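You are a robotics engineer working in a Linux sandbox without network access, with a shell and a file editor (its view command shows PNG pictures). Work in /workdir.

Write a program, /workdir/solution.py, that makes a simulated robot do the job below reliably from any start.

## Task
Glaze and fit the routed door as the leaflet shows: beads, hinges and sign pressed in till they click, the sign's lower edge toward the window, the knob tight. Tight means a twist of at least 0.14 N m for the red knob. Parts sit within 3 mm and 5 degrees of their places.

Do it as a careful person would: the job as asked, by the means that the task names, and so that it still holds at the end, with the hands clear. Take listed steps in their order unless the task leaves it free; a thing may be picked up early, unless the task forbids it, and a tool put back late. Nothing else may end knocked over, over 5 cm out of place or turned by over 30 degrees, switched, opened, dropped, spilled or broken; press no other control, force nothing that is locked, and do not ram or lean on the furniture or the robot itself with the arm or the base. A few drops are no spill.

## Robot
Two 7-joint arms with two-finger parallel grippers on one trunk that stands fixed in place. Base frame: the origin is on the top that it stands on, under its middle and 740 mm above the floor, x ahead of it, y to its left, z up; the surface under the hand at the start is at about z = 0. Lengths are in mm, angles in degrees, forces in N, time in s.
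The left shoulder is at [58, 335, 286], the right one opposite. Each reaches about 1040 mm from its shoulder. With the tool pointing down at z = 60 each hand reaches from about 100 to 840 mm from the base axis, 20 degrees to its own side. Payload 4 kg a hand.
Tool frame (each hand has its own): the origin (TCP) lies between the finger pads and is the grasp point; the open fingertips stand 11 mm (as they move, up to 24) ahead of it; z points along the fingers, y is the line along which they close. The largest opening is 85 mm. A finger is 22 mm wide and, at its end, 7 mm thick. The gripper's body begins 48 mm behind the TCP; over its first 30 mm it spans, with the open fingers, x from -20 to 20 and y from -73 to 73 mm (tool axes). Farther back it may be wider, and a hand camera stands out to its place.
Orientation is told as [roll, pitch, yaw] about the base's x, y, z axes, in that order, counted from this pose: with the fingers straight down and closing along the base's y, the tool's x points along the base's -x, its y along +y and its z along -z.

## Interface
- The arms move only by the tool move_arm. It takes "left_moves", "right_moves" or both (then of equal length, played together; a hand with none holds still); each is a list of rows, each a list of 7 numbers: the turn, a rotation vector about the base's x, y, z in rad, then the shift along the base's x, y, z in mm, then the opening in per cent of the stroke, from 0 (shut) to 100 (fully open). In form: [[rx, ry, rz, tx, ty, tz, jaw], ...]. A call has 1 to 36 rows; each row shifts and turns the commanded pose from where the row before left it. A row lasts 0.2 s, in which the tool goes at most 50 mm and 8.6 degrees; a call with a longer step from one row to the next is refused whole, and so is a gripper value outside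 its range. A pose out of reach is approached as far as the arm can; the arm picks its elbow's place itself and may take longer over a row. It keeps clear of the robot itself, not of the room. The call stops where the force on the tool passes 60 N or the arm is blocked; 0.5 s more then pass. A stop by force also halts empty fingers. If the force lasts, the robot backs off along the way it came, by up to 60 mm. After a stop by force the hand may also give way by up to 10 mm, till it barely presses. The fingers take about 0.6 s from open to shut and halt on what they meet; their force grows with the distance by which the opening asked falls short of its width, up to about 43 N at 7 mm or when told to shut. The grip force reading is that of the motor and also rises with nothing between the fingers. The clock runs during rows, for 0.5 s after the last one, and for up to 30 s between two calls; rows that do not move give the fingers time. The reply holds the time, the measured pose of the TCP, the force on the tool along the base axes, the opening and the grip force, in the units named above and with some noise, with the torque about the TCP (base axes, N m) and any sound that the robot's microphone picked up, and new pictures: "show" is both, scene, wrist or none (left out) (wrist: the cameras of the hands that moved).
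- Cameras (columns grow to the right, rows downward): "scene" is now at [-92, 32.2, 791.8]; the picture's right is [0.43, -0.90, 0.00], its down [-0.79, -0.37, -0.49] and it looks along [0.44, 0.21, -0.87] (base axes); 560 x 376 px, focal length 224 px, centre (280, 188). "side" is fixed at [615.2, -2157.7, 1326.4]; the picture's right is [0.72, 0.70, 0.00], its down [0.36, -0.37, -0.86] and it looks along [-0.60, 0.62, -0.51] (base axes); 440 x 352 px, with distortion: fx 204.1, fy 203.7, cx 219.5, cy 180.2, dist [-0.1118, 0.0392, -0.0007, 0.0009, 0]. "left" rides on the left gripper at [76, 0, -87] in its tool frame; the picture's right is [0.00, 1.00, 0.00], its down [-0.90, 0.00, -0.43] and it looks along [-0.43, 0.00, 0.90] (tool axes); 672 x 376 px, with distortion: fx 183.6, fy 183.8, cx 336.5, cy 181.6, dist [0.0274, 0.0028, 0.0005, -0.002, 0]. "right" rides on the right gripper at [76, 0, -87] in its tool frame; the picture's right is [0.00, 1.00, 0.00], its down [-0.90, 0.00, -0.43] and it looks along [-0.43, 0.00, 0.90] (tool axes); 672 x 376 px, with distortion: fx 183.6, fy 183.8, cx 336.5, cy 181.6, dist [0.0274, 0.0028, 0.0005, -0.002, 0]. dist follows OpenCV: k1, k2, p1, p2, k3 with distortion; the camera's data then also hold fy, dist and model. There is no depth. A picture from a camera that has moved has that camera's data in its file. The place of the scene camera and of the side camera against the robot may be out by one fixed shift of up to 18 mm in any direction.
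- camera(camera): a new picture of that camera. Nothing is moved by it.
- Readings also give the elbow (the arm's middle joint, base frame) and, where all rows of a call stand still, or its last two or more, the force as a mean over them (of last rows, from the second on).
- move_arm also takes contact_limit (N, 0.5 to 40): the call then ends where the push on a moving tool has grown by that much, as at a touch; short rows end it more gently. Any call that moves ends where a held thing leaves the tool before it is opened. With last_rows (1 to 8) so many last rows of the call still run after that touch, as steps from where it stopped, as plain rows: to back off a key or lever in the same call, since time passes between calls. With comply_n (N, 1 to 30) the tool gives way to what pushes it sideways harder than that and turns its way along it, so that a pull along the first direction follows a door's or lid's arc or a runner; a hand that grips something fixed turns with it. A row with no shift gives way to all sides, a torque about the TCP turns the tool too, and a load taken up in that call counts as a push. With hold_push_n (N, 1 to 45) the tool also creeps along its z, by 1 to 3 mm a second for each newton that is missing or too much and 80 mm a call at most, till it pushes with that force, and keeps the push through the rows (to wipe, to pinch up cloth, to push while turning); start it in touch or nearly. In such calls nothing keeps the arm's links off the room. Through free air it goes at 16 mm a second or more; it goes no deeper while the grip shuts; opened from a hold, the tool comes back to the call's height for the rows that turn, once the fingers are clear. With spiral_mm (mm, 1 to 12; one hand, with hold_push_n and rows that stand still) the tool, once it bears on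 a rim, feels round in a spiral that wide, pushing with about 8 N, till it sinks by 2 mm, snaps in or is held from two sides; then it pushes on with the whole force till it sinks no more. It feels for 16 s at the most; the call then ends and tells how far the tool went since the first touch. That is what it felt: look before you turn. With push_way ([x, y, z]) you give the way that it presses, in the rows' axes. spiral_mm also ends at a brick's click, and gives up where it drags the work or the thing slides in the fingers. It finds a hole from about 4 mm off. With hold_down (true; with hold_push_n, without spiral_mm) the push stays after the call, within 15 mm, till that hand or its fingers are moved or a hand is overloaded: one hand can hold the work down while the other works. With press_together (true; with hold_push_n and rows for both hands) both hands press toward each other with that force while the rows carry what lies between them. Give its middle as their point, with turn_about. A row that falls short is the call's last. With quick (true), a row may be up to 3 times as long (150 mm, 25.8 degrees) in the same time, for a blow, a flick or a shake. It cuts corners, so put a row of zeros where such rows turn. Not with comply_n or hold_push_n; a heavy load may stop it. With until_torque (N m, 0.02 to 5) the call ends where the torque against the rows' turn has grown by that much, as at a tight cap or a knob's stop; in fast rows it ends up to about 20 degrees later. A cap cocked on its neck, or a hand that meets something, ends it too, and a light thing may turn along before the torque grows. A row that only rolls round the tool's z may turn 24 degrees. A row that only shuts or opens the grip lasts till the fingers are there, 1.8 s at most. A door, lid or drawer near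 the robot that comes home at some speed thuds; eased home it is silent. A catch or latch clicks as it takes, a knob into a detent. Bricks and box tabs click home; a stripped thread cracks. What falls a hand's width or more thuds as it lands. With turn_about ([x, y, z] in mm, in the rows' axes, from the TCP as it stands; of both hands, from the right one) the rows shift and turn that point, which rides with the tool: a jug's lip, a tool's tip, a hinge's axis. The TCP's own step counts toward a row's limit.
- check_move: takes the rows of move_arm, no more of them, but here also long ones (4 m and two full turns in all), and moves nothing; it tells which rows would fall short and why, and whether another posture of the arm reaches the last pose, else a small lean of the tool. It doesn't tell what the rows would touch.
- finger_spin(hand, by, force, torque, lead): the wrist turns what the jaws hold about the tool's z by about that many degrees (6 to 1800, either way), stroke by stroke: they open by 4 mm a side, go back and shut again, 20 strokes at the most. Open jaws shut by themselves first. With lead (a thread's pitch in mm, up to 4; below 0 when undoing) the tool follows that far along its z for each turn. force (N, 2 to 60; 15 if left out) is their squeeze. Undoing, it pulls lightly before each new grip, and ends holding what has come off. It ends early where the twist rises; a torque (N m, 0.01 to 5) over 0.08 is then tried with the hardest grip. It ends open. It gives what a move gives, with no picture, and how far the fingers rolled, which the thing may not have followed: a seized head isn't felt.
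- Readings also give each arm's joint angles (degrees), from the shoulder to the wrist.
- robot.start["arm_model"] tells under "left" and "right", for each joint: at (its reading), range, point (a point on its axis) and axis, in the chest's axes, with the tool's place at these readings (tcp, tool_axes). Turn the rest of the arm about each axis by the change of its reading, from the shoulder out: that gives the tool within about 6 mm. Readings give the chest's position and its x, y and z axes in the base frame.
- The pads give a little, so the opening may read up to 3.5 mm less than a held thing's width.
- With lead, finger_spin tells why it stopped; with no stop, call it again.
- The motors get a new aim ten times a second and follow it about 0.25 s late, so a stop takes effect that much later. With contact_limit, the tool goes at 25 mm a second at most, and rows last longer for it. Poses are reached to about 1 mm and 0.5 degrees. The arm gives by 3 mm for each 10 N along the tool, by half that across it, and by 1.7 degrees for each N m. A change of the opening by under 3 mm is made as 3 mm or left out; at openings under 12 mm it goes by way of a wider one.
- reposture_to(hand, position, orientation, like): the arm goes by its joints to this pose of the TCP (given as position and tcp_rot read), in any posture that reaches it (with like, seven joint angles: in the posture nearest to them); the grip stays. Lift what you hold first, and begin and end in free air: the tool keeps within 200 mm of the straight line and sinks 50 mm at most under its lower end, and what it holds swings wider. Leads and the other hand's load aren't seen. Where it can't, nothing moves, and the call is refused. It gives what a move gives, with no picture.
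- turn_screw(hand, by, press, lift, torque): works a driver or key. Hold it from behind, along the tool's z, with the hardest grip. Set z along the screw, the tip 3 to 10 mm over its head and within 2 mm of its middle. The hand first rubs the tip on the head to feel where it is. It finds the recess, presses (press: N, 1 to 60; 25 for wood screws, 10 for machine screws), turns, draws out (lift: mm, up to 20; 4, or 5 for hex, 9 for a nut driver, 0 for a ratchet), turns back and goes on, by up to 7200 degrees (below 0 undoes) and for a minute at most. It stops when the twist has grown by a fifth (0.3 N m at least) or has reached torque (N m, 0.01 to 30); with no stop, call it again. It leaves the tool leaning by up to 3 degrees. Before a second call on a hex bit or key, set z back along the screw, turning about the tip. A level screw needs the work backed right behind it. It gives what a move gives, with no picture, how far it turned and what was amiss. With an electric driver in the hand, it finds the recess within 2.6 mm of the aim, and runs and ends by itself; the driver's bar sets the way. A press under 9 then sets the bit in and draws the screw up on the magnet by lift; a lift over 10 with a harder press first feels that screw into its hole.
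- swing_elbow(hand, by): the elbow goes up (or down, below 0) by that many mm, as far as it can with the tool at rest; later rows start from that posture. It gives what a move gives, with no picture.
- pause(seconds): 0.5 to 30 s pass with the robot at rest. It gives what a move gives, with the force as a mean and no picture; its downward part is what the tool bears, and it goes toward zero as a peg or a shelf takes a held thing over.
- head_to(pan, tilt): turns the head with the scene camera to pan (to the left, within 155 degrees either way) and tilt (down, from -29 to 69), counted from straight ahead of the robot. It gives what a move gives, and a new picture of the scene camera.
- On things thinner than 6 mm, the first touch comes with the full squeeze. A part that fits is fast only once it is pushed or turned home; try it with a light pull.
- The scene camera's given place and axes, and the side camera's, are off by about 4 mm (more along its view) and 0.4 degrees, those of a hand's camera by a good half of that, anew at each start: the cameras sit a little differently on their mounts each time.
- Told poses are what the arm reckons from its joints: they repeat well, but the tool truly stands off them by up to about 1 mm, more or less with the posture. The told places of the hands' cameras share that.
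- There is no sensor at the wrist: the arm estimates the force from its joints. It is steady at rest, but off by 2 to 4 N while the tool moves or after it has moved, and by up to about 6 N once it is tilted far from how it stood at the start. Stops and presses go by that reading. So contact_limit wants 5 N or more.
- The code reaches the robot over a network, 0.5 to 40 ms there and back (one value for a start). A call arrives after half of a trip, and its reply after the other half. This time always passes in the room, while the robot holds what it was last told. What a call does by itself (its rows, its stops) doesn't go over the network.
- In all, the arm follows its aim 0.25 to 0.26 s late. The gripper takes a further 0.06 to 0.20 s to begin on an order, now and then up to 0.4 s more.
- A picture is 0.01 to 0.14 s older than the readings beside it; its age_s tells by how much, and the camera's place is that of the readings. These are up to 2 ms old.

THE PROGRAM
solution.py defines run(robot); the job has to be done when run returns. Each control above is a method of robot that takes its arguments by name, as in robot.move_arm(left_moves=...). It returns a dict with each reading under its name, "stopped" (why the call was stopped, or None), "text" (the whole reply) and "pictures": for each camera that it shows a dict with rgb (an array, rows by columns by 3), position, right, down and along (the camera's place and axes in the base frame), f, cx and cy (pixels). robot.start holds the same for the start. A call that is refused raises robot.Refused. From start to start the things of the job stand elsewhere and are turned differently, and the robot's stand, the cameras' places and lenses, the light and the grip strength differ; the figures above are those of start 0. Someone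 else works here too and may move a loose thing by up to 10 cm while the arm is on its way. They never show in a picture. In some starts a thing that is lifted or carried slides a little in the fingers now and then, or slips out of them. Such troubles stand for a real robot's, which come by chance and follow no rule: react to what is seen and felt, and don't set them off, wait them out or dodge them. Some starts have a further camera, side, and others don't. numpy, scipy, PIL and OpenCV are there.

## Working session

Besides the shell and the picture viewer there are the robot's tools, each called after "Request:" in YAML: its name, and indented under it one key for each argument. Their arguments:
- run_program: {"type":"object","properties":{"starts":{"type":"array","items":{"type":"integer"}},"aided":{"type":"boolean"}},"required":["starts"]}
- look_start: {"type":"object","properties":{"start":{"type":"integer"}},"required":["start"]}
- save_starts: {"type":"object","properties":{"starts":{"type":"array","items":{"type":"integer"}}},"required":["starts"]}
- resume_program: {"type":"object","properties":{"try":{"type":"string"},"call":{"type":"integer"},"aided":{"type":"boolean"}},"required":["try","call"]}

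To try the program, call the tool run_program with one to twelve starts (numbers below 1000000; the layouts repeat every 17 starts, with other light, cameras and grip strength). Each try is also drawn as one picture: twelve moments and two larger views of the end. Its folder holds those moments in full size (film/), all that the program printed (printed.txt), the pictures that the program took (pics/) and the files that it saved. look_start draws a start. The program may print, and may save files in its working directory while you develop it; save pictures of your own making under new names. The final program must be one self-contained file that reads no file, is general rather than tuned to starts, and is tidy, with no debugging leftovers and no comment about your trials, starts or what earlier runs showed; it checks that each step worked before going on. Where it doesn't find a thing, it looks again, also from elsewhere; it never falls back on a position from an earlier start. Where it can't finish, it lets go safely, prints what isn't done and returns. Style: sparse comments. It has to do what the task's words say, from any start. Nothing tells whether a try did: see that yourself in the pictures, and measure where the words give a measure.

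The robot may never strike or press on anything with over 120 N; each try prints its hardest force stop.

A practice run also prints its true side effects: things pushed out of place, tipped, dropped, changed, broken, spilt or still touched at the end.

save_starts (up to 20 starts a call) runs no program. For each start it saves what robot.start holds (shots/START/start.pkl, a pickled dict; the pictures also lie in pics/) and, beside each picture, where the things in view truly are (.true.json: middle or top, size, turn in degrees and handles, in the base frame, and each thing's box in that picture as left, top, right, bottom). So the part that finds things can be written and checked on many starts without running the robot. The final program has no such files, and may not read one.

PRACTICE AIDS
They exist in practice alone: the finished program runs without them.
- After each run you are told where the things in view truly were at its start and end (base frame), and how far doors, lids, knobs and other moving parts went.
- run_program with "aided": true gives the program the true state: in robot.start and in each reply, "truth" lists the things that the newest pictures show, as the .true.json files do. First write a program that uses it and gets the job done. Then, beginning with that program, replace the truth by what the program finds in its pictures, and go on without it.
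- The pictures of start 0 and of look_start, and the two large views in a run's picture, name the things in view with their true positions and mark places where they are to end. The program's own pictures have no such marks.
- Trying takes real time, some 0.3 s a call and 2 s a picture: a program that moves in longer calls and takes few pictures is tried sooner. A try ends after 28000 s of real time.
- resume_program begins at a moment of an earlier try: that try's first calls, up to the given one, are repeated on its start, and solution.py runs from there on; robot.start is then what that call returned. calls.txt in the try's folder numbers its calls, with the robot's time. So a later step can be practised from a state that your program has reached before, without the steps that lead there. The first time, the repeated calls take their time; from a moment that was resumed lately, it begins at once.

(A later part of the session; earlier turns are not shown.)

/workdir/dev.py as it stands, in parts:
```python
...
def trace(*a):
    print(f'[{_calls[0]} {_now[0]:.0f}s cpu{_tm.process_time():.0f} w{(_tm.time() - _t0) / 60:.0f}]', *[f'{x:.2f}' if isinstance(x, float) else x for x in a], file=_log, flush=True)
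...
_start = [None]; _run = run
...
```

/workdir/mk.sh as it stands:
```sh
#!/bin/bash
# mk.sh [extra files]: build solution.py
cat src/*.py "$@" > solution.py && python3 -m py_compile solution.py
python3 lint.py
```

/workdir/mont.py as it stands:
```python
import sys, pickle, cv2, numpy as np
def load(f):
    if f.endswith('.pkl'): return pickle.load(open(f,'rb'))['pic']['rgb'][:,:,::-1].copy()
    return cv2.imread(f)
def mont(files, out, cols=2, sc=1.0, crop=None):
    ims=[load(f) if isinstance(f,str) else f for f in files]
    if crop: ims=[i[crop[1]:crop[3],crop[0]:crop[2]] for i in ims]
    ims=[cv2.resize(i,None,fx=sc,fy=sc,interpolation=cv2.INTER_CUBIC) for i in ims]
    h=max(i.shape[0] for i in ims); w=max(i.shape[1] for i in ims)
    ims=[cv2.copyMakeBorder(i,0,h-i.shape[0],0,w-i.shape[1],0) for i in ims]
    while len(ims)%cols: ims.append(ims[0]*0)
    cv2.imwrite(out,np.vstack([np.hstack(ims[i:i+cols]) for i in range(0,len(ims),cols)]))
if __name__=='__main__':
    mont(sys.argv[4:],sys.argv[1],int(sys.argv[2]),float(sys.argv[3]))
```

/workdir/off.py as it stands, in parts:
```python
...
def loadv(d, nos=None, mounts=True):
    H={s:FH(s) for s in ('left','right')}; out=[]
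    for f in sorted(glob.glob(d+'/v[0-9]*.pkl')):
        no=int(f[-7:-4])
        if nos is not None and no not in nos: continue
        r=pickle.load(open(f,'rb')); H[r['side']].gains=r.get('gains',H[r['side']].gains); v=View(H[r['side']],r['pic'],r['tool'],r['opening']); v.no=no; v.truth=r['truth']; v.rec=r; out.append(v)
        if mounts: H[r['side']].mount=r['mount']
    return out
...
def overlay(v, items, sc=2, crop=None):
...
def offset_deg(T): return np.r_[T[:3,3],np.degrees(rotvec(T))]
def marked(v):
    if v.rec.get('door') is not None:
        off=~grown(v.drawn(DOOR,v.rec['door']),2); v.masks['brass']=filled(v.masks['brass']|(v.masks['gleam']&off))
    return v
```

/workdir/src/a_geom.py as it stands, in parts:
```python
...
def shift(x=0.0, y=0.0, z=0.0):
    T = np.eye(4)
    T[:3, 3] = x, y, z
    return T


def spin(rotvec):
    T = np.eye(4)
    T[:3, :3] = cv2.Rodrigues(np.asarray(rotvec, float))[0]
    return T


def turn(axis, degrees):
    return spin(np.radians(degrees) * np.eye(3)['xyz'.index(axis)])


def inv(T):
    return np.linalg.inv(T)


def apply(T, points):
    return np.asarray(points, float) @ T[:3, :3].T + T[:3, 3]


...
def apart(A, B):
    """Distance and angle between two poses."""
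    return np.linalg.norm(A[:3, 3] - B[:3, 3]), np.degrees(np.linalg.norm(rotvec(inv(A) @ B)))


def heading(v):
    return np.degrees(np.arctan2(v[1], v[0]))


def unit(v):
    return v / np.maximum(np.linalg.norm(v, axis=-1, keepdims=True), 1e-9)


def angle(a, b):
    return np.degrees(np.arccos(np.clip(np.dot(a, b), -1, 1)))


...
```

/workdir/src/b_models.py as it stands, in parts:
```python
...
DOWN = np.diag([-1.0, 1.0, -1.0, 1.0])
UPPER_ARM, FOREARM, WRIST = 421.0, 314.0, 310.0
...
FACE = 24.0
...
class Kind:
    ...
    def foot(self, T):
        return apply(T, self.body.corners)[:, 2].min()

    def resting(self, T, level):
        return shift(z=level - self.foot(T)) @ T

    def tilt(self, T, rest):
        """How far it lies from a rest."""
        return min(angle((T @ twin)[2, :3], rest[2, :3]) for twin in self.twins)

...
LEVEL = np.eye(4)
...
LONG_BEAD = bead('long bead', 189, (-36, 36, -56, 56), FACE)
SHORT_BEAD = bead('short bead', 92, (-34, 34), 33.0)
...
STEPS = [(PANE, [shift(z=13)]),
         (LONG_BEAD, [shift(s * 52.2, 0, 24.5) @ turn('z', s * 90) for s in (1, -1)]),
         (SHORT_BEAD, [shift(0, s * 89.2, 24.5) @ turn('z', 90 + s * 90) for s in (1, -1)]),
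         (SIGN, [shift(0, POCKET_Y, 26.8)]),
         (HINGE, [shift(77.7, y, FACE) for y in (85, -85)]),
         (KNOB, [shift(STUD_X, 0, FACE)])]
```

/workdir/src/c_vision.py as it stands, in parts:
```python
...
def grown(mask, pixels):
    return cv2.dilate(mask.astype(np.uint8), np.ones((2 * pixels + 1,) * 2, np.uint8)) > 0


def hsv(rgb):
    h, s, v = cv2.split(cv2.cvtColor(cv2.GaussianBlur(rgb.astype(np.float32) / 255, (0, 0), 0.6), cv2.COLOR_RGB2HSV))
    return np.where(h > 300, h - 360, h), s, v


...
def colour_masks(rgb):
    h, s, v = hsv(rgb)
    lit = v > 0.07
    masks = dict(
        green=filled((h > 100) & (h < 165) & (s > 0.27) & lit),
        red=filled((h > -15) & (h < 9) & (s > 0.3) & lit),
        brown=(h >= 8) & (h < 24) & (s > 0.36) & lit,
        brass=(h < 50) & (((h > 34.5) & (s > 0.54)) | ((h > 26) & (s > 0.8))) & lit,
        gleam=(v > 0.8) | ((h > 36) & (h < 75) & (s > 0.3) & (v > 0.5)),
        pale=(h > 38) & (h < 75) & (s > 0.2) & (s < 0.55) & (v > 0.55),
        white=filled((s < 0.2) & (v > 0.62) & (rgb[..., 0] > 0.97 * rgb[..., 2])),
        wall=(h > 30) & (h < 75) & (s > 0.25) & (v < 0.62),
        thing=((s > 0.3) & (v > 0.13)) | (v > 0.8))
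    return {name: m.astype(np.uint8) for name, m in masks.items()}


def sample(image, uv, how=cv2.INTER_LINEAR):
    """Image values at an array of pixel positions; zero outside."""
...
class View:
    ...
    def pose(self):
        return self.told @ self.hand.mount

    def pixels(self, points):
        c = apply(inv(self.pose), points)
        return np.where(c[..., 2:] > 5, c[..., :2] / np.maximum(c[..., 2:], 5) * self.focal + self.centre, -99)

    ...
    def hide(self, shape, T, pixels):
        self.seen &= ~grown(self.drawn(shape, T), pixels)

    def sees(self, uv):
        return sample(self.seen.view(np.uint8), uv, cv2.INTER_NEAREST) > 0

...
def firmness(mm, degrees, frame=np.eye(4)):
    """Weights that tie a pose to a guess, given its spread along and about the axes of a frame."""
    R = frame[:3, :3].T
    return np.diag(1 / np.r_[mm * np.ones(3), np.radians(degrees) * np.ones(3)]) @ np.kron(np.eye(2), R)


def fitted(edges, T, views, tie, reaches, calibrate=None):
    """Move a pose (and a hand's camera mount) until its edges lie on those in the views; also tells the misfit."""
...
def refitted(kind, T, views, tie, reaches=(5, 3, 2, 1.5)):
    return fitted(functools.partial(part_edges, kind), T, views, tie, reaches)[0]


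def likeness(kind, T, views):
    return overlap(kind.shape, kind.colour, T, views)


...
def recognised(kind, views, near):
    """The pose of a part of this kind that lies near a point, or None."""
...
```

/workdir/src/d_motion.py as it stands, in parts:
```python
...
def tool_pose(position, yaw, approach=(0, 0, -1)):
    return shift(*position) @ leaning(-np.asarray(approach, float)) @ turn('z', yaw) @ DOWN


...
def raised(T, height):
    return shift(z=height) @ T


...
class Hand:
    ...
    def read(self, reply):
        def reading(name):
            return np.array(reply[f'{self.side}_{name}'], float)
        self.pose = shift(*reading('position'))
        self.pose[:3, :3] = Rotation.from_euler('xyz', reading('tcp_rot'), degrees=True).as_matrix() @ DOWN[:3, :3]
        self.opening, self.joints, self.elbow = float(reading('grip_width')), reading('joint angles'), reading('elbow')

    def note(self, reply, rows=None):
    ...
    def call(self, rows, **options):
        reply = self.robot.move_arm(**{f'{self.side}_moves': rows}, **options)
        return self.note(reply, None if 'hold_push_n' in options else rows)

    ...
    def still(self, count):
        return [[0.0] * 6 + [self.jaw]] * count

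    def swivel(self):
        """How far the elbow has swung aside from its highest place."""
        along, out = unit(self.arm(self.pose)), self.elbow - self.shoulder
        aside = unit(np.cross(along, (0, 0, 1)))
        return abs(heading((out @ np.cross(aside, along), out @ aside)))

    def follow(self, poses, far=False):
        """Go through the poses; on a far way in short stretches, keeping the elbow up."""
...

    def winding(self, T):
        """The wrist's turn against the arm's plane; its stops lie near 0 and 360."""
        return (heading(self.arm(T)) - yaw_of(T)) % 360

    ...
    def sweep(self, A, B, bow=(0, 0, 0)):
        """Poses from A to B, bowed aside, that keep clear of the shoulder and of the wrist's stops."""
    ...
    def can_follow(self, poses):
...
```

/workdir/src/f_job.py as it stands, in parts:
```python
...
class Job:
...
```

```bash
cd /workdir; cat > t12.py <<'E'
from off import *
import matplotlib; matplotlib.use('Agg'); import matplotlib.pyplot as plt
cases=[('019_start15',19,'L',(164.5,317.5),-39),('021_start15',22,'L',(164.5,317.5),-39),('019_start15',44,'S',(67.5,-133.5),-125),('021_start15',45,'S',(67.5,-133.5),-125),
('019_start2',36,'S',(461,-170.5),286),('021_start3',51,'S',(278.5,-76.6),301),('019_start3',54,'S',(278.5,-76.6),301),('019_start6',48,'S',(378,-125.5),22),('021_start1',36,'S',(399,-27),15),
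('021_start1',47,'S',(244,-37.6),121),('021_start1',29,'S',(469.5,0.3),9),('021_start3',36,'S',(486.7,8.3),178),('021_start0',29,'S',(146.5,15.2),106),('021_start3',43,'S',(390.2,51),150),('019_start3',46,'S',(299.5,88),84),('021_start15',69,'S',(306,-206),248)]
fig,ax=plt.subplots(4,4,figsize=(16,11)); ax=ax.ravel()
for a,(run,no,k,c,up) in zip(ax,cases):
    kind=LONG_BEAD if k=='L' else SHORT_BEAD
    vs=loadv('runs/'+run,range(no-3,no+1)); T=shift(*c,5.5)@turn('z',up+90)@turn('x',90)
    for v in vs:
        S=refitted(kind,T,[v],firmness((3,3,.01),(.01,.01,3),inv(T)))
        z=np.arange(-10,10.1,.5); x=np.arange(-40,41,2.); P=np.stack(np.broadcast_arrays(x[:,None],5.5,z[None]),-1); uv=v.pixels(apply(S,P)); ok=v.sees(uv).all(1)
        if ok.sum()<5: continue
        p=sample(v.rgb[...,0].astype(np.float32),uv,cv2.INTER_CUBIC)[ok].mean(0); a.plot(z,p/np.median(p),lw=2.5 if v.no==no else .7)
    a.set_title(f'{run} {no} {k} {heading(T[:3,2]):.0f}'); a.set_ylim(.8,1.2); a.grid()
plt.tight_layout(); plt.savefig('v/a.png',dpi=90)
E
python3 t12.py
```

```text
Traceback (most recent call last):
  File "/workdir/t12.py", line 2, in <module>
    import matplotlib; matplotlib.use('Agg'); import matplotlib.pyplot as plt
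    ^^^^^^^^^^^^^^^^^
ModuleNotFoundError: No module named 'matplotlib'
```

View /workdir/v/a.png

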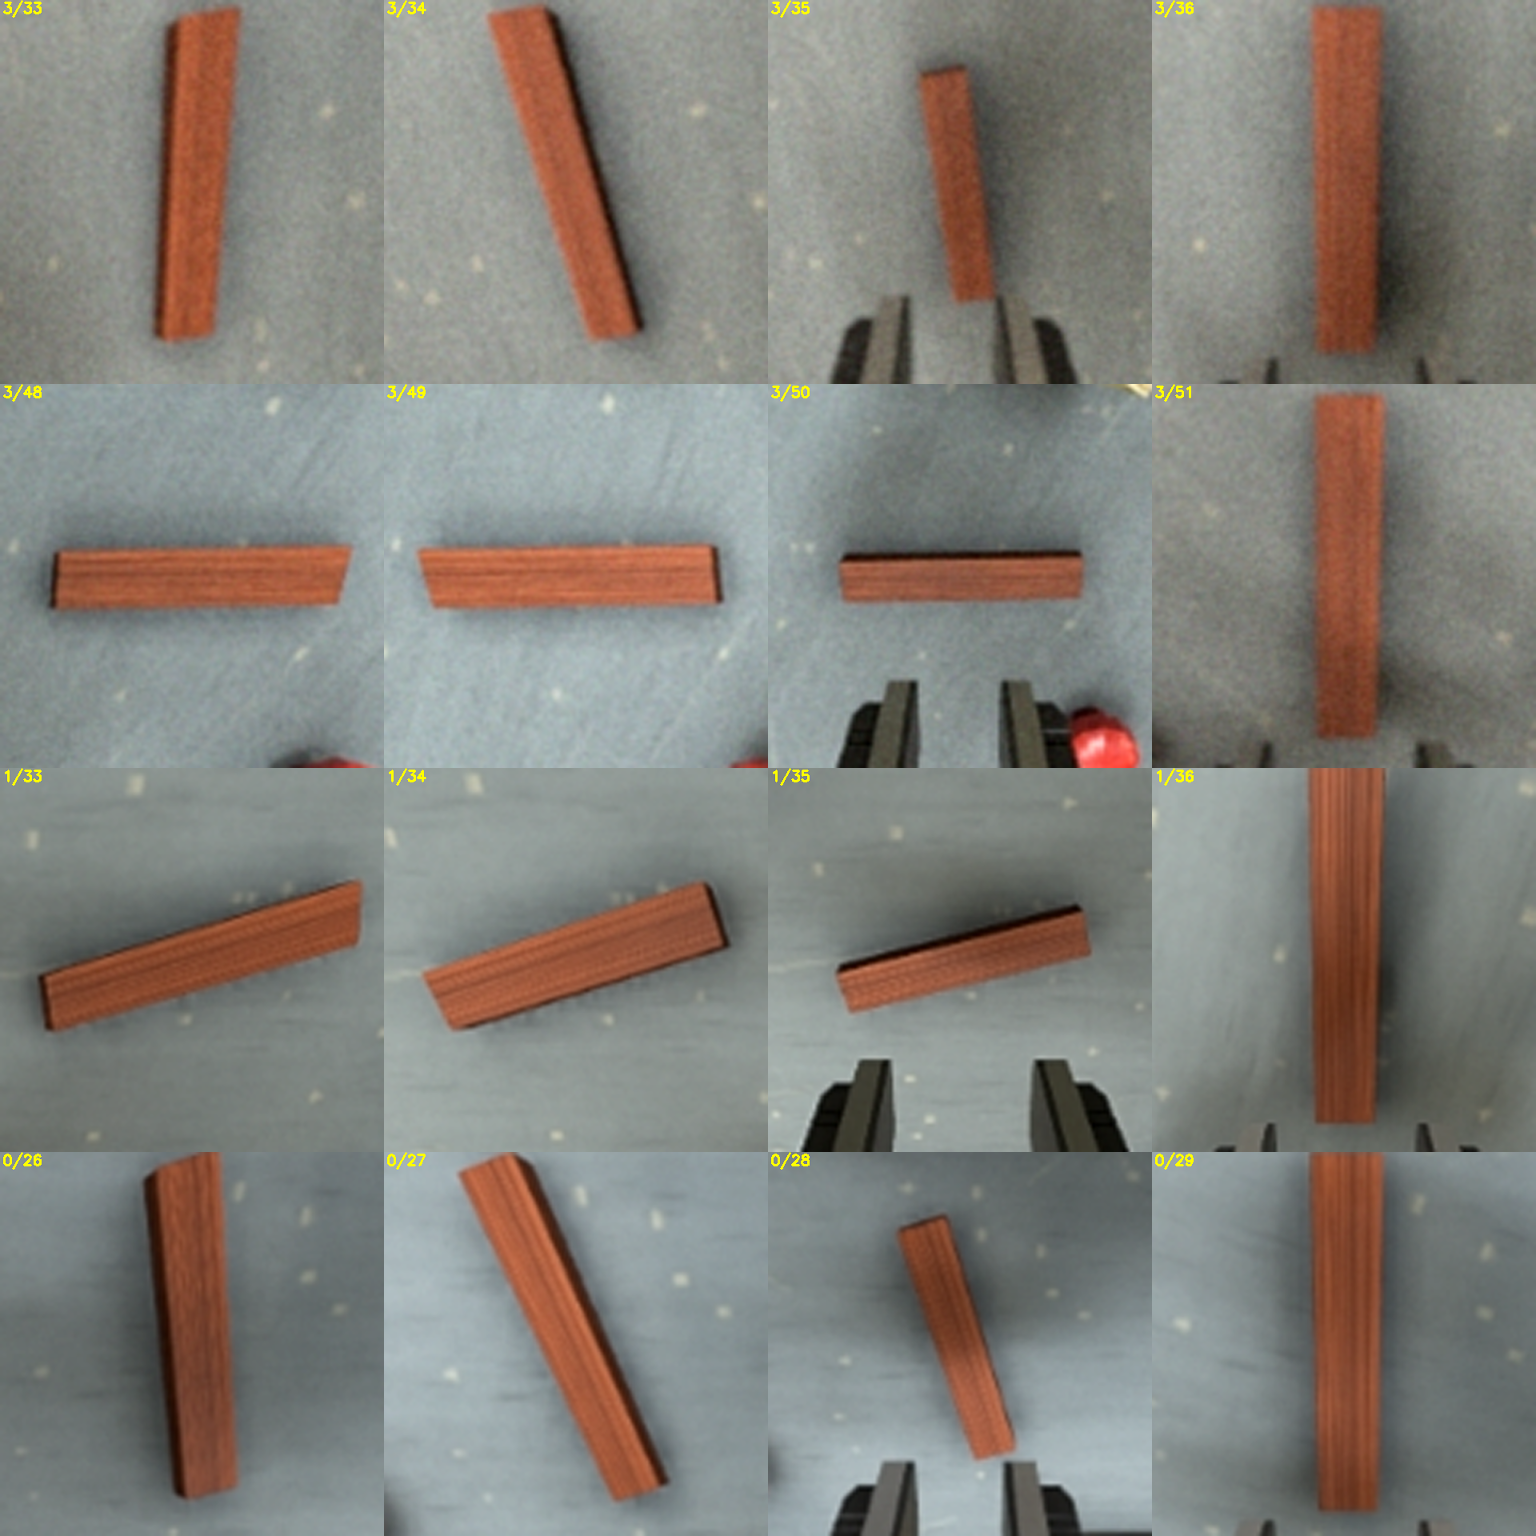

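```bash
cd /workdir; cat > t12.py <<'E'
from off import *
cases=[('019_start15',19,'L',(164.5,317.5),-39),('021_start15',22,'L',(164.5,317.5),-39),('019_start15',44,'S',(67.5,-133.5),-125),('021_start15',45,'S',(67.5,-133.5),-125),
('019_start2',36,'S',(461,-170.5),286),('021_start3',51,'S',(278.5,-76.6),301),('019_start3',54,'S',(278.5,-76.6),301),('019_start6',48,'S',(378,-125.5),22),('021_start1',36,'S',(399,-27),15),
('021_start1',47,'S',(244,-37.6),121),('021_start1',29,'S',(469.5,0.3),9),('021_start3',36,'S',(486.7,8.3),178),('021_start0',29,'S',(146.5,15.2),106),('021_start3',43,'S',(390.2,51),150),('019_start3',46,'S',(299.5,88),84),('021_start15',69,'S',(306,-206),248)]
ims=[]; profs=[]
for run,no,k,c,up in cases:
    kind=LONG_BEAD if k=='L' else SHORT_BEAD
    vs=loadv('runs/'+run,range(no-3,no+1)); T=shift(*c,5.5)@turn('z',up+90)@turn('x',90); im=np.full((260,330,3),255,np.uint8); cv2.line(im,(165,0),(165,160),(200,200,200))
    for v in vs:
        S=refitted(kind,T,[v],firmness((3,3,.01),(.01,.01,3),inv(T)))
        z=np.arange(-10,10.1,.25); x=np.arange(-44,45,1.); P=np.stack(np.broadcast_arrays(x[:,None],5.5,z[None]),-1); uv=v.pixels(apply(S,P)); ok=v.sees(uv).all(1)
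        if ok.sum()<5: continue
        I=sample(v.rgb[...,0].astype(np.float32),uv,cv2.INTER_CUBIC); p=I[ok].mean(0); p/=np.median(p)
        cv2.polylines(im,[np.c_[165+z*16,np.clip(90-(p-1)*400,0,160)].astype(np.int32)],False,(0,0,255) if v.no==no else (200,120,0),2 if v.no==no else 1,cv2.LINE_AA)
        if v.no==no: im[165:254,3:327]=cv2.resize(np.clip((I/np.median(I)-1)*450+128,0,255),(324,89))[...,None]; profs.append(p)
    cv2.putText(im,f'{run} {no} {k} {heading(T[:3,2]):.0f}',(3,14),0,.5,(0,0,0)); ims.append(im)
mont(ims,'v/a.png',4,1); np.save('v/profs.npy',profs)
E
python3 t12.py
```

```text
(no output)
```

View /workdir/v/a.png

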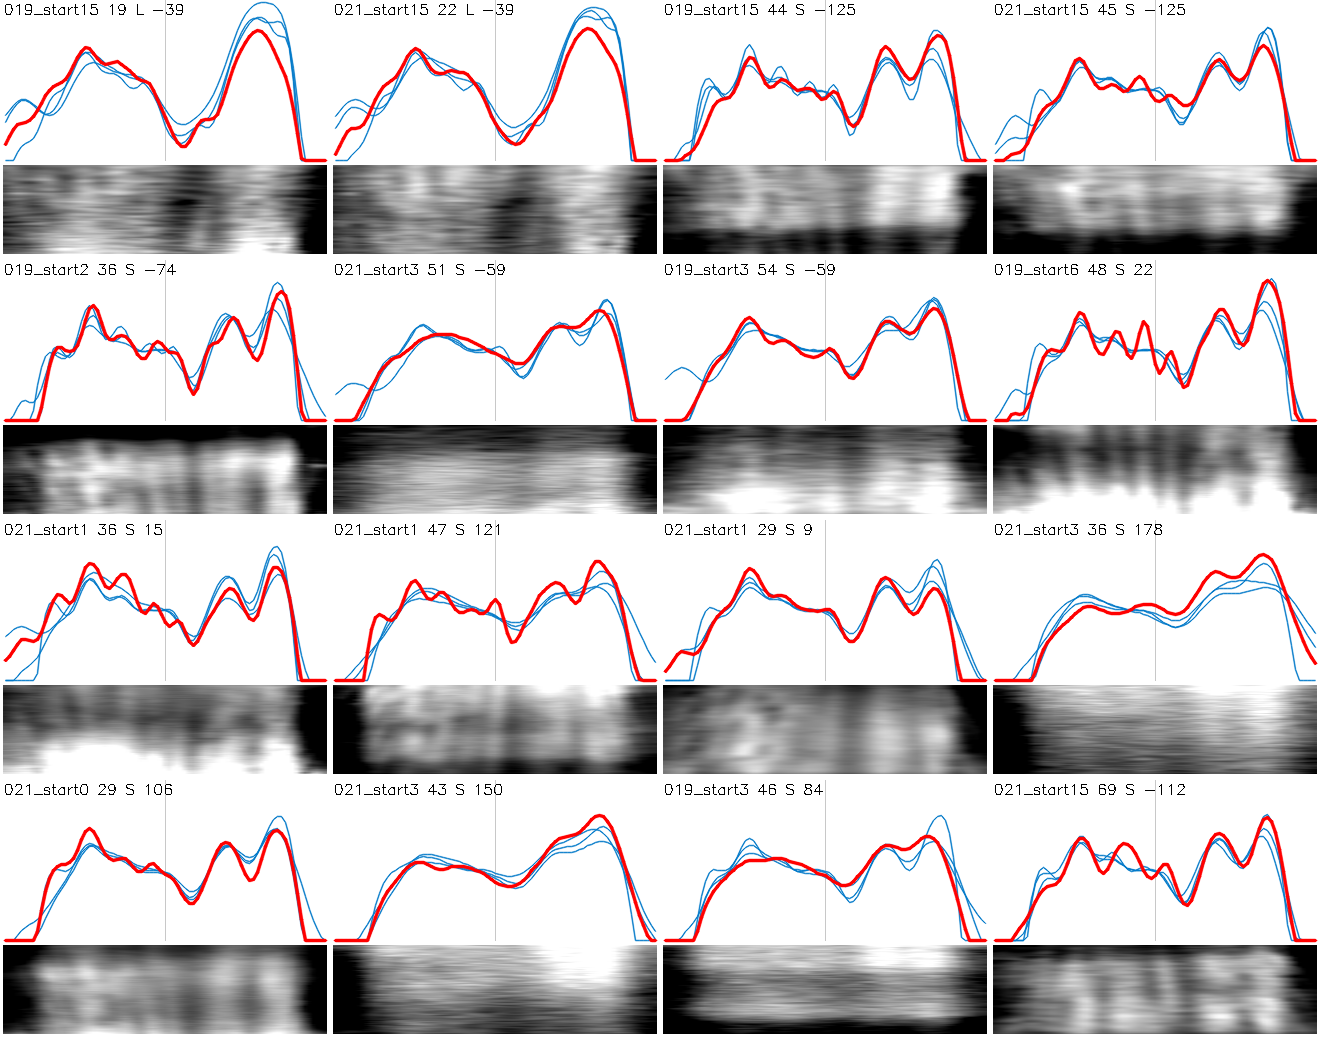

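```bash
cd /workdir
cat > t13.py <<'E'
from off import *
def prep(run,nos,n):
    vs=loadv('runs/'+run,nos); todo=[(k,t) for k,ts in STEPS for t in ts]
    for v in vs:
        for k,p in todo[:n]: v.hide(k.shape,v.rec['door']@p,2)
        marked(v)
    return vs
CASES=[('021_start1',(41,42,43),3,(251,399,24.5),0,0),('021_start3',(66,67,68),4,(354,186,32.5),0,0),('021_start0',(33,34,35),3,(353.4,88,29.5),0,90)]
if __name__=='__main__':
    ims=[]
    for run,nos,n,c,yaw,roll in CASES:
        vs=prep(run,nos,n); T=shift(*c)@turn('z',yaw)@turn('x',roll); T=refitted(SHORT_BEAD,T,vs,firmness((5,5,.01),(.01,.01,3),inv(T)))
        R=recognised(SHORT_BEAD,vs,np.array(c,float)); print(run,T[:3,3],likeness(SHORT_BEAD,T,vs),[round(likeness(SHORT_BEAD,T,[v]),2) for v in vs],R is not None and offset_deg(R))
        for v in vs:
            ims.append(overlay(v,[(SHORT_BEAD.shape,T)],3,120)); v.rgb=np.dstack([v.masks['brown']*200]*3); ims.append(overlay(v,[(SHORT_BEAD.shape,T)],3,120))
    mont(ims,'v/a.png',6,.9)
E
python3 t13.py
```

```text
021_start1 [251.   398.62  24.5 ] 0.7335518023695488 [np.float64(0.69), np.float64(0.77), np.float64(0.73)] False
021_start3 [353.04 185.75  32.5 ] 0.7667859398021469 [np.float64(0.78), np.float64(0.79), np.float64(0.72)] False
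021_start0 [353.19  87.46  29.5 ] 0.8229745445147952 [np.float64(0.82), np.float64(0.83), np.float64(0.82)] [353.36  87.2   32.5   -0.     0.    -0.1 ]
```

View /workdir/v/a.png

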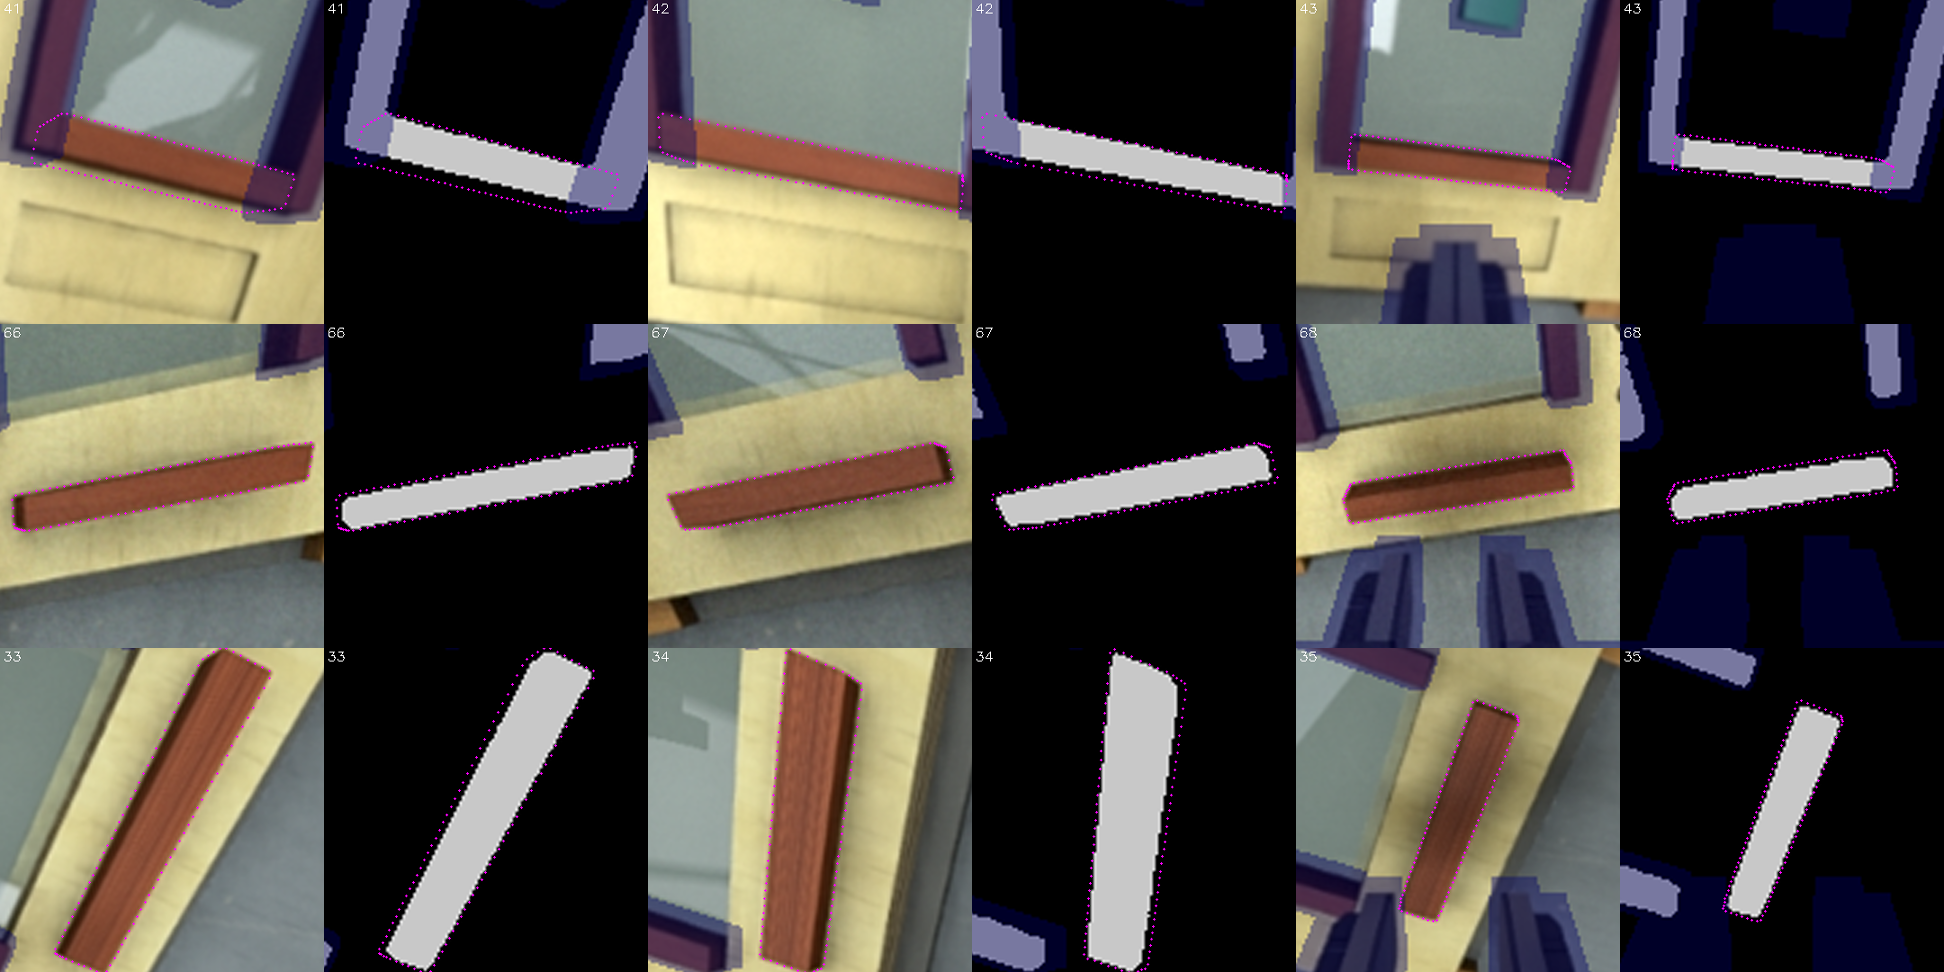

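```bash
cd /workdir; python3 - <<'E'
f='src/c_vision.py'; s=open(f).read()
s=s.replace('''def hsv(rgb):''','''def matted(mask, rgb):
    """The mask with the blurred pixels round it that are more of its colour than of what lies beyond."""
    def mean(where):
        weight = np.dstack([where.astype(np.float32)] * 3)
        return cv2.blur(rgb * weight, (9, 9)) / (cv2.blur(weight, (9, 9)) + 1e-6)

    rgb = rgb.astype(np.float32)
    inner, outer = mean(mask), mean(~grown(mask, 2))
    return (mask > 0) | grown(mask, 1) & (((rgb - 0.45 * inner - 0.55 * outer) * (inner - outer)).sum(2) > 0)


def hsv(rgb):''')
s=s.replace('''    return {name: m.astype(np.uint8) for name, m in masks.items()}''','''    for name in ('green', 'red', 'brown'):
        masks[name] = matted(masks[name], rgb)
    return {name: m.astype(np.uint8) for name, m in masks.items()}''')
open(f,'w').write(s)
E
python3 t13.py
cat > t14.py <<'E'
from t13 import *
import re
def scores(kind,vs,T):
    out=[]
    level=0 if kind.foot(T)<10 else FACE
    for rest in kind.rests:
        G=kind.resting(shift(*T[:3,3])@turn('z',heading(T[:2,0]))@rest,level)
        G,m=fitted(functools.partial(part_edges,kind),G,vs,firmness((5,5,.01),(.01,.01,3),inv(G)),(5,3,2,1.5)); out.append(f'{likeness(kind,G,vs):.2f}/{m:.2f}')
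    return out
for run in sys.argv[1:]:
  step=0
  for l in open(f'runs/{run}/trace.txt'):
    if m:=re.search(r'STEP (\d+)',l): step=int(m.group(1))
    if m:=re.search(r'found (\w+ bead) \[(.*?)\] \[(.*?)\] like (\S+) \[(.*?)\]',l):
        kind=KINDS[m.group(1)]; T=shift(*map(float,m.group(2).split()))@spin(np.radians(list(map(float,m.group(3).split())))); nos=eval(m.group(5)); vs=prep(run,nos,step)
        R=recognised(kind,vs,T[:3,3]); print(run,nos[0],kind.name[:5],T[:3,3].round(),m.group(4),'->',R is not None and (R[2,3].round(1),round(kind.tilt(R,LEVEL)),round(float(likeness(kind,R,vs)),2)),*scores(kind,vs,T))
E
python3 t14.py 021_start0 021_start3 019_start6 021_start15 | sed 's/np.float64//'
```

```text
021_start1 [251.   398.61  24.5 ] 0.8555947580645161 [np.float64(0.79), np.float64(0.9), np.float64(0.9)] [245.07 398.52  23.89   0.18   0.39  -0.01]
021_start3 [353.09 185.74  32.5 ] 0.912 [np.float64(0.93), np.float64(0.93), np.float64(0.87)] [353.09 185.74  32.5   -0.    -0.    -0.42]
021_start0 [353.2   87.46  29.5 ] 0.9196486242087586 [np.float64(0.91), np.float64(0.91), np.float64(0.95)] [353.2   87.46  29.5   90.    -0.15  -0.15]
021_start0 16 long  [382. -11.   9.] 0.86 -> ((8.5), 0, 0.94) 0.94/0.20 0.78/0.60
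021_start0 21 long  [380. -44.   9.] 0.87 -> ((8.5), 0, 0.96) 0.96/0.24 0.77/1.01
021_start0 26 short [147.  15.   6.] 0.89 -> ((5.5), 90, 0.96) 0.84/1.05 0.96/0.22
021_start0 33 short [353.  87.  32.] 0.86 -> ((29.5), 90, 0.92) 0.85/1.02 0.92/0.16
021_start0 37 short [354.  92.  32.] 0.88 -> ((29.5), 90, 0.92) 0.83/1.04 0.92/0.20
021_start0 41 short [355.  92.  32.] 0.85 -> ((29.5), 90, 0.92) 0.84/1.05 0.92/0.23
021_start0 45 short [354.  92.  32.] 0.85 -> ((29.5), 90, 0.91) 0.84/0.78 0.91/0.21
021_start0 49 short [354.  92.  31.] 0.87 -> ((29.5), 90, 0.91) 0.82/0.95 0.91/0.21
021_start0 53 short [355.  92.  32.] 0.86 -> ((29.5), 90, 0.92) 0.85/1.37 0.92/0.23
021_start0 57 short [354.  92.  32.] 0.86 -> ((29.5), 90, 0.91) 0.85/1.28 0.91/0.20
021_start3 23 long  [363.  99.   8.] 0.86 -> ((8.5), 0, 0.93) 0.93/0.23 0.77/0.87
021_start3 28 long  [356.   1.   9.] 0.85 -> ((8.5), 0, 0.94) 0.94/0.24 0.76/0.99
021_start3 33 short [487.   8.   6.] 0.87 -> ((5.5), 90, 0.94) 0.83/0.98 0.94/0.40
021_start3 40 short [390.  51.   6.] 0.87 -> ((5.5), 90, 0.95) 0.83/0.78 0.95/0.36
021_start3 48 short [278. -77.   6.] 0.89 -> ((5.5), 90, 0.96) 0.77/0.40 0.96/0.27
021_start3 56 short [349. 220.  25.] 0.81 -> ((24.6), 1, 0.94) 0.83/0.80 0.66/1.08
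021_start3 61 short [348. 220.  25.] 0.82 -> ((24.7), 1, 0.94) 0.84/0.80 0.67/1.08
019_start6 35 long  [370.  20.   8.] 0.87 -> ((8.5), 0, 0.94) 0.94/0.17 0.78/0.97
019_start6 40 long  [359. -34.   8.] 0.86 -> ((8.5), 0, 0.94) 0.94/0.23 0.77/1.00
019_start6 45 short [ 378. -125.    6.] 0.89 -> ((5.5), 90, 0.94) 0.83/0.98 0.95/0.28
021_start15 19 long  [164. 317.   6.] 0.90 -> ((5.5), 90, 0.95) 0.87/0.42 0.95/0.20
021_start15 36 long  [146.  14.   9.] 0.86 -> ((8.5), 0, 0.93) 0.94/0.22 0.78/0.75
021_start15 42 short [  68. -134.    6.] 0.89 -> ((5.5), 90, 0.96) 0.84/1.09 0.96/0.15
021_start15 66 short [ 306. -206.    6.] 0.91 -> ((5.5), 90, 0.96) 0.74/0.93 0.96/0.22
```

```bash
cd /workdir; cat > t15.py <<'E'
from t13 import *
P=np.load('v/profs.npy'); z=np.arange(-10,10.1,.25)
print('long',((P[:2]-P[:2,::-1]).mean(0)*100)[44:69:4]); print('short',((P[2:]-P[2:,::-1]).mean(0)*100)[44:69:4])
G=np.array([-6,-6,1,5,4,8.])
def grain(T,views):
    z=np.arange(1,7); out=[]
    for v in views:
        eye=unit(apply(inv(T),v.pose[:3,3]))
        uv=v.pixels(apply(T,np.array([[(x,5.5*np.sign(eye[1]),s*zz) for zz in z for x in range(-40,41,4)] for s in (1,-1)])))
        ok=v.sees(uv).all(0); l=np.log(sample(v.rgb[...,0].astype(np.float32),uv,cv2.INTER_CUBIC).clip(1)); d=((l[0]-l[1])*ok).reshape(6,-1).mean(1)
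        out.append((round(eye[1],2),round(float(d@G),2)))
    return out
import re
for run in sys.argv[1:]:
  step=0
  for l in open(f'runs/{run}/trace.txt'):
    if m:=re.search(r'STEP (\d+)',l): step=int(m.group(1))
    if m:=re.search(r'found (\w+ bead) \[(.*?)\] \[(.*?)\] like (\S+) \[(.*?)\]',l):
        kind=KINDS[m.group(1)]; T=shift(*map(float,m.group(2).split()))@spin(np.radians(list(map(float,m.group(3).split())))); nos=eval(m.group(5)); vs=prep(run,nos,step)
        if T[2,3]>20 and nos[0]>34: continue
        R=recognised(kind,vs,T[:3,3]); print(run,nos[0],kind.name[:5],round(kind.tilt(R,LEVEL)),round(heading(R[:3,2])),str(grain(R,vs)).replace('np.float64',''))
E
python3 t15.py 021_start0 021_start3 019_start6 021_start15 021_start1 019_start2
```

```text
long [-14.5  -14.14 -12.26  -3.22   1.83  10.57   7.99]
short [-4.03 -6.98  0.65  3.63 -2.49  6.8  14.62]
021_start0 16 long  0 -1 [((0.37), 1.75), ((-0.4), 1.91), ((-0.13), 2.13)]
021_start0 21 long  0 61 [((0.26), 0.67), ((-0.34), 3.11), ((0.22), 1.34)]
021_start0 26 short 90 -74 [((0.93), -1.0), ((0.91), -1.12), ((0.94), -1.17)]
021_start0 33 short 90 -90 [((0.91), 1.05), ((0.89), 1.15), ((0.92), 1.08)]
021_start3 23 long  0 105 [((-0.38), 4.05), ((0.39), 5.46), ((0.09), 1.67)]
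021_start3 28 long  0 -16 [((-0.24), -1.0), ((0.26), 0.77), ((-0.28), 4.48)]
021_start3 33 short 90 -2 [((0.91), -1.47), ((0.93), -0.78), ((0.94), -1.26)]
021_start3 40 short 90 -30 [((0.92), -1.35), ((0.92), -1.03), ((0.93), -1.42)]
021_start3 48 short 90 -59 [((0.92), 1.11), ((0.92), 0.97), ((0.93), 1.62)]
019_start6 35 long  0 18 [((0.39), 3.95), ((-0.41), 4.49), ((-0.01), -0.46)]
019_start6 40 long  0 131 [((-0.25), -0.44), ((0.28), 2.15), ((-0.26), 3.36)]
019_start6 45 short 90 22 [((0.91), 1.02), ((0.92), 1.4), ((0.93), 1.54)]
021_start15 19 long  90 -39 [((0.82), 3.04), ((0.82), 2.41), ((0.65), 3.18)]
021_start15 36 long  0 145 [((0.38), 4.84), ((-0.4), 4.14), ((0.09), 2.41)]
021_start15 42 short 90 55 [((0.92), -1.53), ((0.92), -1.31), ((0.93), -1.46)]
021_start15 66 short 90 68 [((0.88), -1.45), ((1.0), -1.28), ((0.95), -0.93)]
021_start1 16 long  0 40 [((-0.38), 2.94), ((0.38), 3.48), ((-0.12), 2.23)]
021_start1 21 long  0 69 [((-0.12), 5.06), ((0.05), 0.63), ((0.34), 3.99)]
021_start1 26 short 90 9 [((0.79), 1.05), ((0.99), 0.77), ((0.92), 1.35)]
021_start1 33 short 90 15 [((0.91), 1.43), ((0.92), 1.37), ((0.94), 0.12)]
021_start1 44 short 90 -59 [((0.92), -0.95), ((0.91), -1.3), ((0.94), -0.62)]
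019_start2 16 long  0 179 [((-0.4), 4.51), ((0.38), 5.83), ((0.09), 1.92)]
019_start2 21 long  0 -84 [((-0.05), 0.69), ((0.09), 2.15), ((-0.36), 3.55)]
019_start2 28 long  0 5 [((0.41), 0.38), ((-0.41), 3.8), ((-0.0), -0.53)]
019_start2 33 short 90 -74 [((0.92), 1.0), ((0.92), 1.26), ((0.93), 1.34)]
```

```bash
cd /workdir; python3 - <<'E'
f='src/d_motion.py'; s=open(f).read()
s=s.replace('''    def winding(self, T):''','''    def posture(self, T):
        """The joint angles that reach a pose with the elbow at its highest."""
        arm, side = self.arm(T), np.sign(self.shoulder[1])
        bend = np.arccos(np.clip((arm @ arm - UPPER_ARM ** 2 - FOREARM ** 2) / (2 * UPPER_ARM * FOREARM), -1, 1))
        pitch = angle(unit(arm), (0, 0, 1)) - heading((UPPER_ARM + FOREARM * np.cos(bend), FOREARM * np.sin(bend)))
        wrist = (turn('z', heading(arm)) @ turn('y', pitch + np.degrees(bend))).T @ T
        return np.array([-side * heading(arm), pitch, 0, np.degrees(bend), side * heading(wrist[:2, 2]),
                         angle(wrist[:3, 2], (0, 0, 1)), side * heading((wrist[2, 0], -wrist[2, 1]))])

    def winding(self, T):''')
open(f,'w').write(s)
E
cat > body.py <<'E'
def run(robot):
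    job = Job(robot); _start[0] = robot.start
    def hop(h, T):
        t = _tm.time(); t0 = _now[0]; j = h.joints
        rot = Rotation.from_matrix((T @ DOWN)[:3, :3]).as_euler('xyz', degrees=True)
        try:
            r = h.note(robot.reposture_to(hand=h.side, position=T[:3, 3].tolist(), orientation=rot.tolist(), like=h.posture(T).tolist()))
        except robot.Refused as e:
            print('  refused', e, f'real {_tm.time() - t:.1f}'); return
        print(f"  {h.side[0]} {np.array(apart(T, h.pose)).round(1)} sw {h.swivel():.0f} dj {np.abs(h.joints - j).max():.0f} j {h.joints.round().astype(int)} {np.abs(h.joints - h.posture(T)).max():.0f} t {r['time_s'] - t0:.1f} real {_tm.time() - t:.1f}", h.stopped, [l[:150] for l in r['text'].splitlines() if not l.startswith(('left_', 'right_', 'chest', 'head', 'time'))][:2])
    def go(h, T, n=5):
        print('go', T[:3, 3].round()); p = h.sweep(h.pose, T)
        for P in p[::-1][::n][::-1]: hop(h, P)
        a = h.pose; h.call(h.still(3)); print('  still', np.array(apart(a, h.pose)).round(1), np.array(apart(T, h.pose)).round(1))
    def at(h, az, r, z, wind, app=(0, 0, -1)):
        return tool_pose((*(h.shoulder + turn('z', az)[:3, 0] * r)[:2], z), az - wind, app)
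    L, R = job.hands
    go(R, at(R, 0, 380, 300, 180))
    go(L, at(L, 20, 400, 300, 180))
    go(L, at(L, -18, 360, 130, 230)); go(L, at(L, -18, 360, 55, 230)); go(L, at(L, -18, 360, 130, 230))
    go(L, at(L, 60, 370, 300, 130), 50)
    go(R, at(R, 55, 480, 130, 180, (0, .707, -.707)))
    go(L, at(L, -45, 380, 150, 180, (0, -.707, -.707)))
    hop(L, R.pose)
    t = _tm.time(); print(L.can_follow([raised(L.pose, 100)]), _tm.time() - t)
    t = _tm.time(); L.follow([raised(L.pose, 100)]); print(_tm.time() - t)
E
./mk.sh dev.py body.py
```

```text
(no output)
```

Request:
run_program:
  starts: [0]

```text
start 0: the program ran to its end; ended at 61 s after 36 calls; force stops 0; side effects: none; picture: runs/022_start0/film.png
truly, at the start (base frame, mm): window pane middle [211.0, 521.0, 16.0], turned -84.0 degrees; long glazing bead middle [381.0, -11.0, 9.0], turned -2.0 degrees; long glazing bead middle [380.0, -44.0, 9.0], turned -2.0 degrees; short glazing bead middle [439.0, -146.0, 6.0], turned -2.0 degrees; short glazing bead middle [146.0, 16.0, 6.0], turned -74.0 degrees; first aid sign middle [349.0, -98.0, 6.0], turned 102.0 degrees; knock-in hinge middle [170.0, 688.0, 13.0], turned 86.0 degrees; knock-in hinge middle [548.0, 580.0, 13.0], turned 109.0 degrees; red knob middle [201.0, -79.0, 16.0], turned -100.0 degrees; hinge block middle [390.0, 600.0, 8.0], turned -90.0 degrees; routed door frame middle [350.0, 210.0, 21.0], turned -90.0 degrees; pane rest middle [315.0, 509.0, 7.0], turned 11.0 degrees; leaflet middle [615.0, 177.0, 133.0], turned -87.0 degrees; end board middle [360.0, -266.0, 46.0], turned -90.0 degrees; end board middle [360.0, -310.0, 46.0], turned -90.0 degrees
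truly, at the end (base frame, mm): window pane middle [211.0, 521.0, 16.0], turned -84.0 degrees; long glazing bead middle [381.0, -11.0, 9.0], turned -2.0 degrees; long glazing bead middle [380.0, -44.0, 9.0], turned -2.0 degrees; short glazing bead middle [439.0, -146.0, 6.0], turned -2.0 degrees; short glazing bead middle [146.0, 16.0, 6.0], turned -74.0 degrees; first aid sign middle [349.0, -98.0, 6.0], turned 102.0 degrees; knock-in hinge middle [170.0, 688.0, 13.0], turned 86.0 degrees; knock-in hinge middle [548.0, 580.0, 13.0], turned 109.0 degrees; red knob middle [201.0, -79.0, 16.0], turned -100.0 degrees; routed door frame middle [350.0, 210.0, 21.0], turned -90.0 degrees; leaflet middle [615.0, 177.0, 133.0], turned -87.0 degrees; end board middle [360.0, -266.0, 46.0], turned -90.0 degrees; end board middle [360.0, -310.0, 46.0], turned -90.0 degrees; pane rest middle [315.0, 509.0, 7.0], turned 11.0 degrees; grooved shelf middle [360.0, -354.0, 42.0], turned -90.0 degrees
go [ 440. -330.  300.]
  r [0.4 0. ] sw 1 dj 6 j [ 48  24   0  78   0  78 125] 0 t 1.1 real 0.9  []
  r [0.6 0.3] sw 2 dj 26 j [ 40  18  -1  87   0  75 100] 1 t 1.9 real 1.5  []
  r [0.8 0.1] sw 1 dj 24 j [33 14  2 92 -1 74 76] 2 t 2.0 real 1.4  []
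  r [0.3 0.2] sw 1 dj 26 j [22 11  1 96  0 73 50] 1 t 1.9 real 1.4  []
  r [0.9 0.3] sw 1 dj 25 j [11 10  1 97  0 73 26] 1 t 2.0 real 2.0  []
  r [0.3 0.2] sw 1 dj 25 j [ 2 11  2 96 -1 73  1] 2 t 1.9 real 1.4  []
  still [0.3 0.1] [0.3 0.2]
go [436. 467. 300.]
  l [0.3 0.2] sw 1 dj 26 j [ -34   22    2   80   -1   78 -124] 2 t 1.9 real 2.0  []
  l [0.3 0.2] sw 1 dj 31 j [-31  19   1  84   0  77 -93] 1 t 2.3 real 1.7  []
  l [0.4 0.1] sw 1 dj 31 j [-27  17   1  87   0  76 -62] 1 t 2.2 real 1.8  []
  l [0.4 0.3] sw 1 dj 31 j [-24  15   0  90   0  75 -31] 0 t 2.3 real 2.4  []
  l [0.7 0.2] sw 2 dj 31 j [-21  13  -2  92   0  74   0] 2 t 2.2 real 2.0  []
  still [0.2 0. ] [0.5 0.2]
go [402. 219. 130.]
  l [0.5 0.5] sw 1 dj 12 j [-12  12   0 102   0  66  12] 0 t 1.3 real 1.5  []
  l [0.8 0.3] sw 1 dj 19 j [  2  14   0 112   0  53  30] 0 t 1.7 real 1.4  []
  l [0.4 0.2] sw 2 dj 19 j [ 17  22  -1 118   1  41  49] 1 t 1.6 real 1.4  []
  still [0.4 0.1] [0.2 0.1]
go [402. 219.  55.]
  l [0.8 0.2] sw 1 dj 14 j [ 18  31   0 122   0  27  51] 1 t 1.5 real 1.8  []
  still [1.2 0.1] [0.5 0.1]
go [402. 219. 130.]
  l [0.5 0.1] sw 1 dj 14 j [ 18  22   0 118   0  41  50] 1 t 1.4 real 1.3  []
  still [0.6 0.1] [0.3 0.1]
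go [245. 650. 300.]
  l [0.2 0.1] sw 1 dj 99 j [-58   9   2  98   0  73 -49] 2 t 5.7 real 6.1  []
  still [0.1 0.1] [0.3 0.2]
go [335.  63. 130.]
  r [0.6 0.2] sw 1 dj 5 j [  2  11   0 101  -4  69   4] 0 t 0.9 real 0.9  []
  r [0.9 0.3] sw 1 dj 34 j [ 16  16  -1 119 -35  43  38] 1 t 2.5 real 2.3  []
  r [0.7 0.2] sw 1 dj 79 j [  32   32   -1  129 -101   37  117] 1 t 4.6 real 3.7  []
  still [0.3 0. ] [0.5 0.2]
go [329.  61. 150.]
  l [0.4 0.3] sw 1 dj 12 j [-56   8  -2 105  -3  71 -37] 2 t 1.4 real 1.1  []
  l [0.3 0.2] sw 1 dj 23 j [-41   9   1 115 -12  67 -14] 1 t 1.8 real 1.8  []
  l [0.3 0.1] sw 1 dj 29 j [-28  10  -2 126 -27  58  15] 2 t 2.2 real 1.7  []
  l [0.2 0.2] sw 1 dj 42 j [ -9  13  -2 137 -51  47  58] 2 t 2.8 real 2.4  []
  refused it found no way there; nothing moved real 0.1
  still [0.2 0.1] [122.   37.2]
  refused it found no way there; nothing moved real 0.1
True 0.11666226387023926
1.4047138690948486
```

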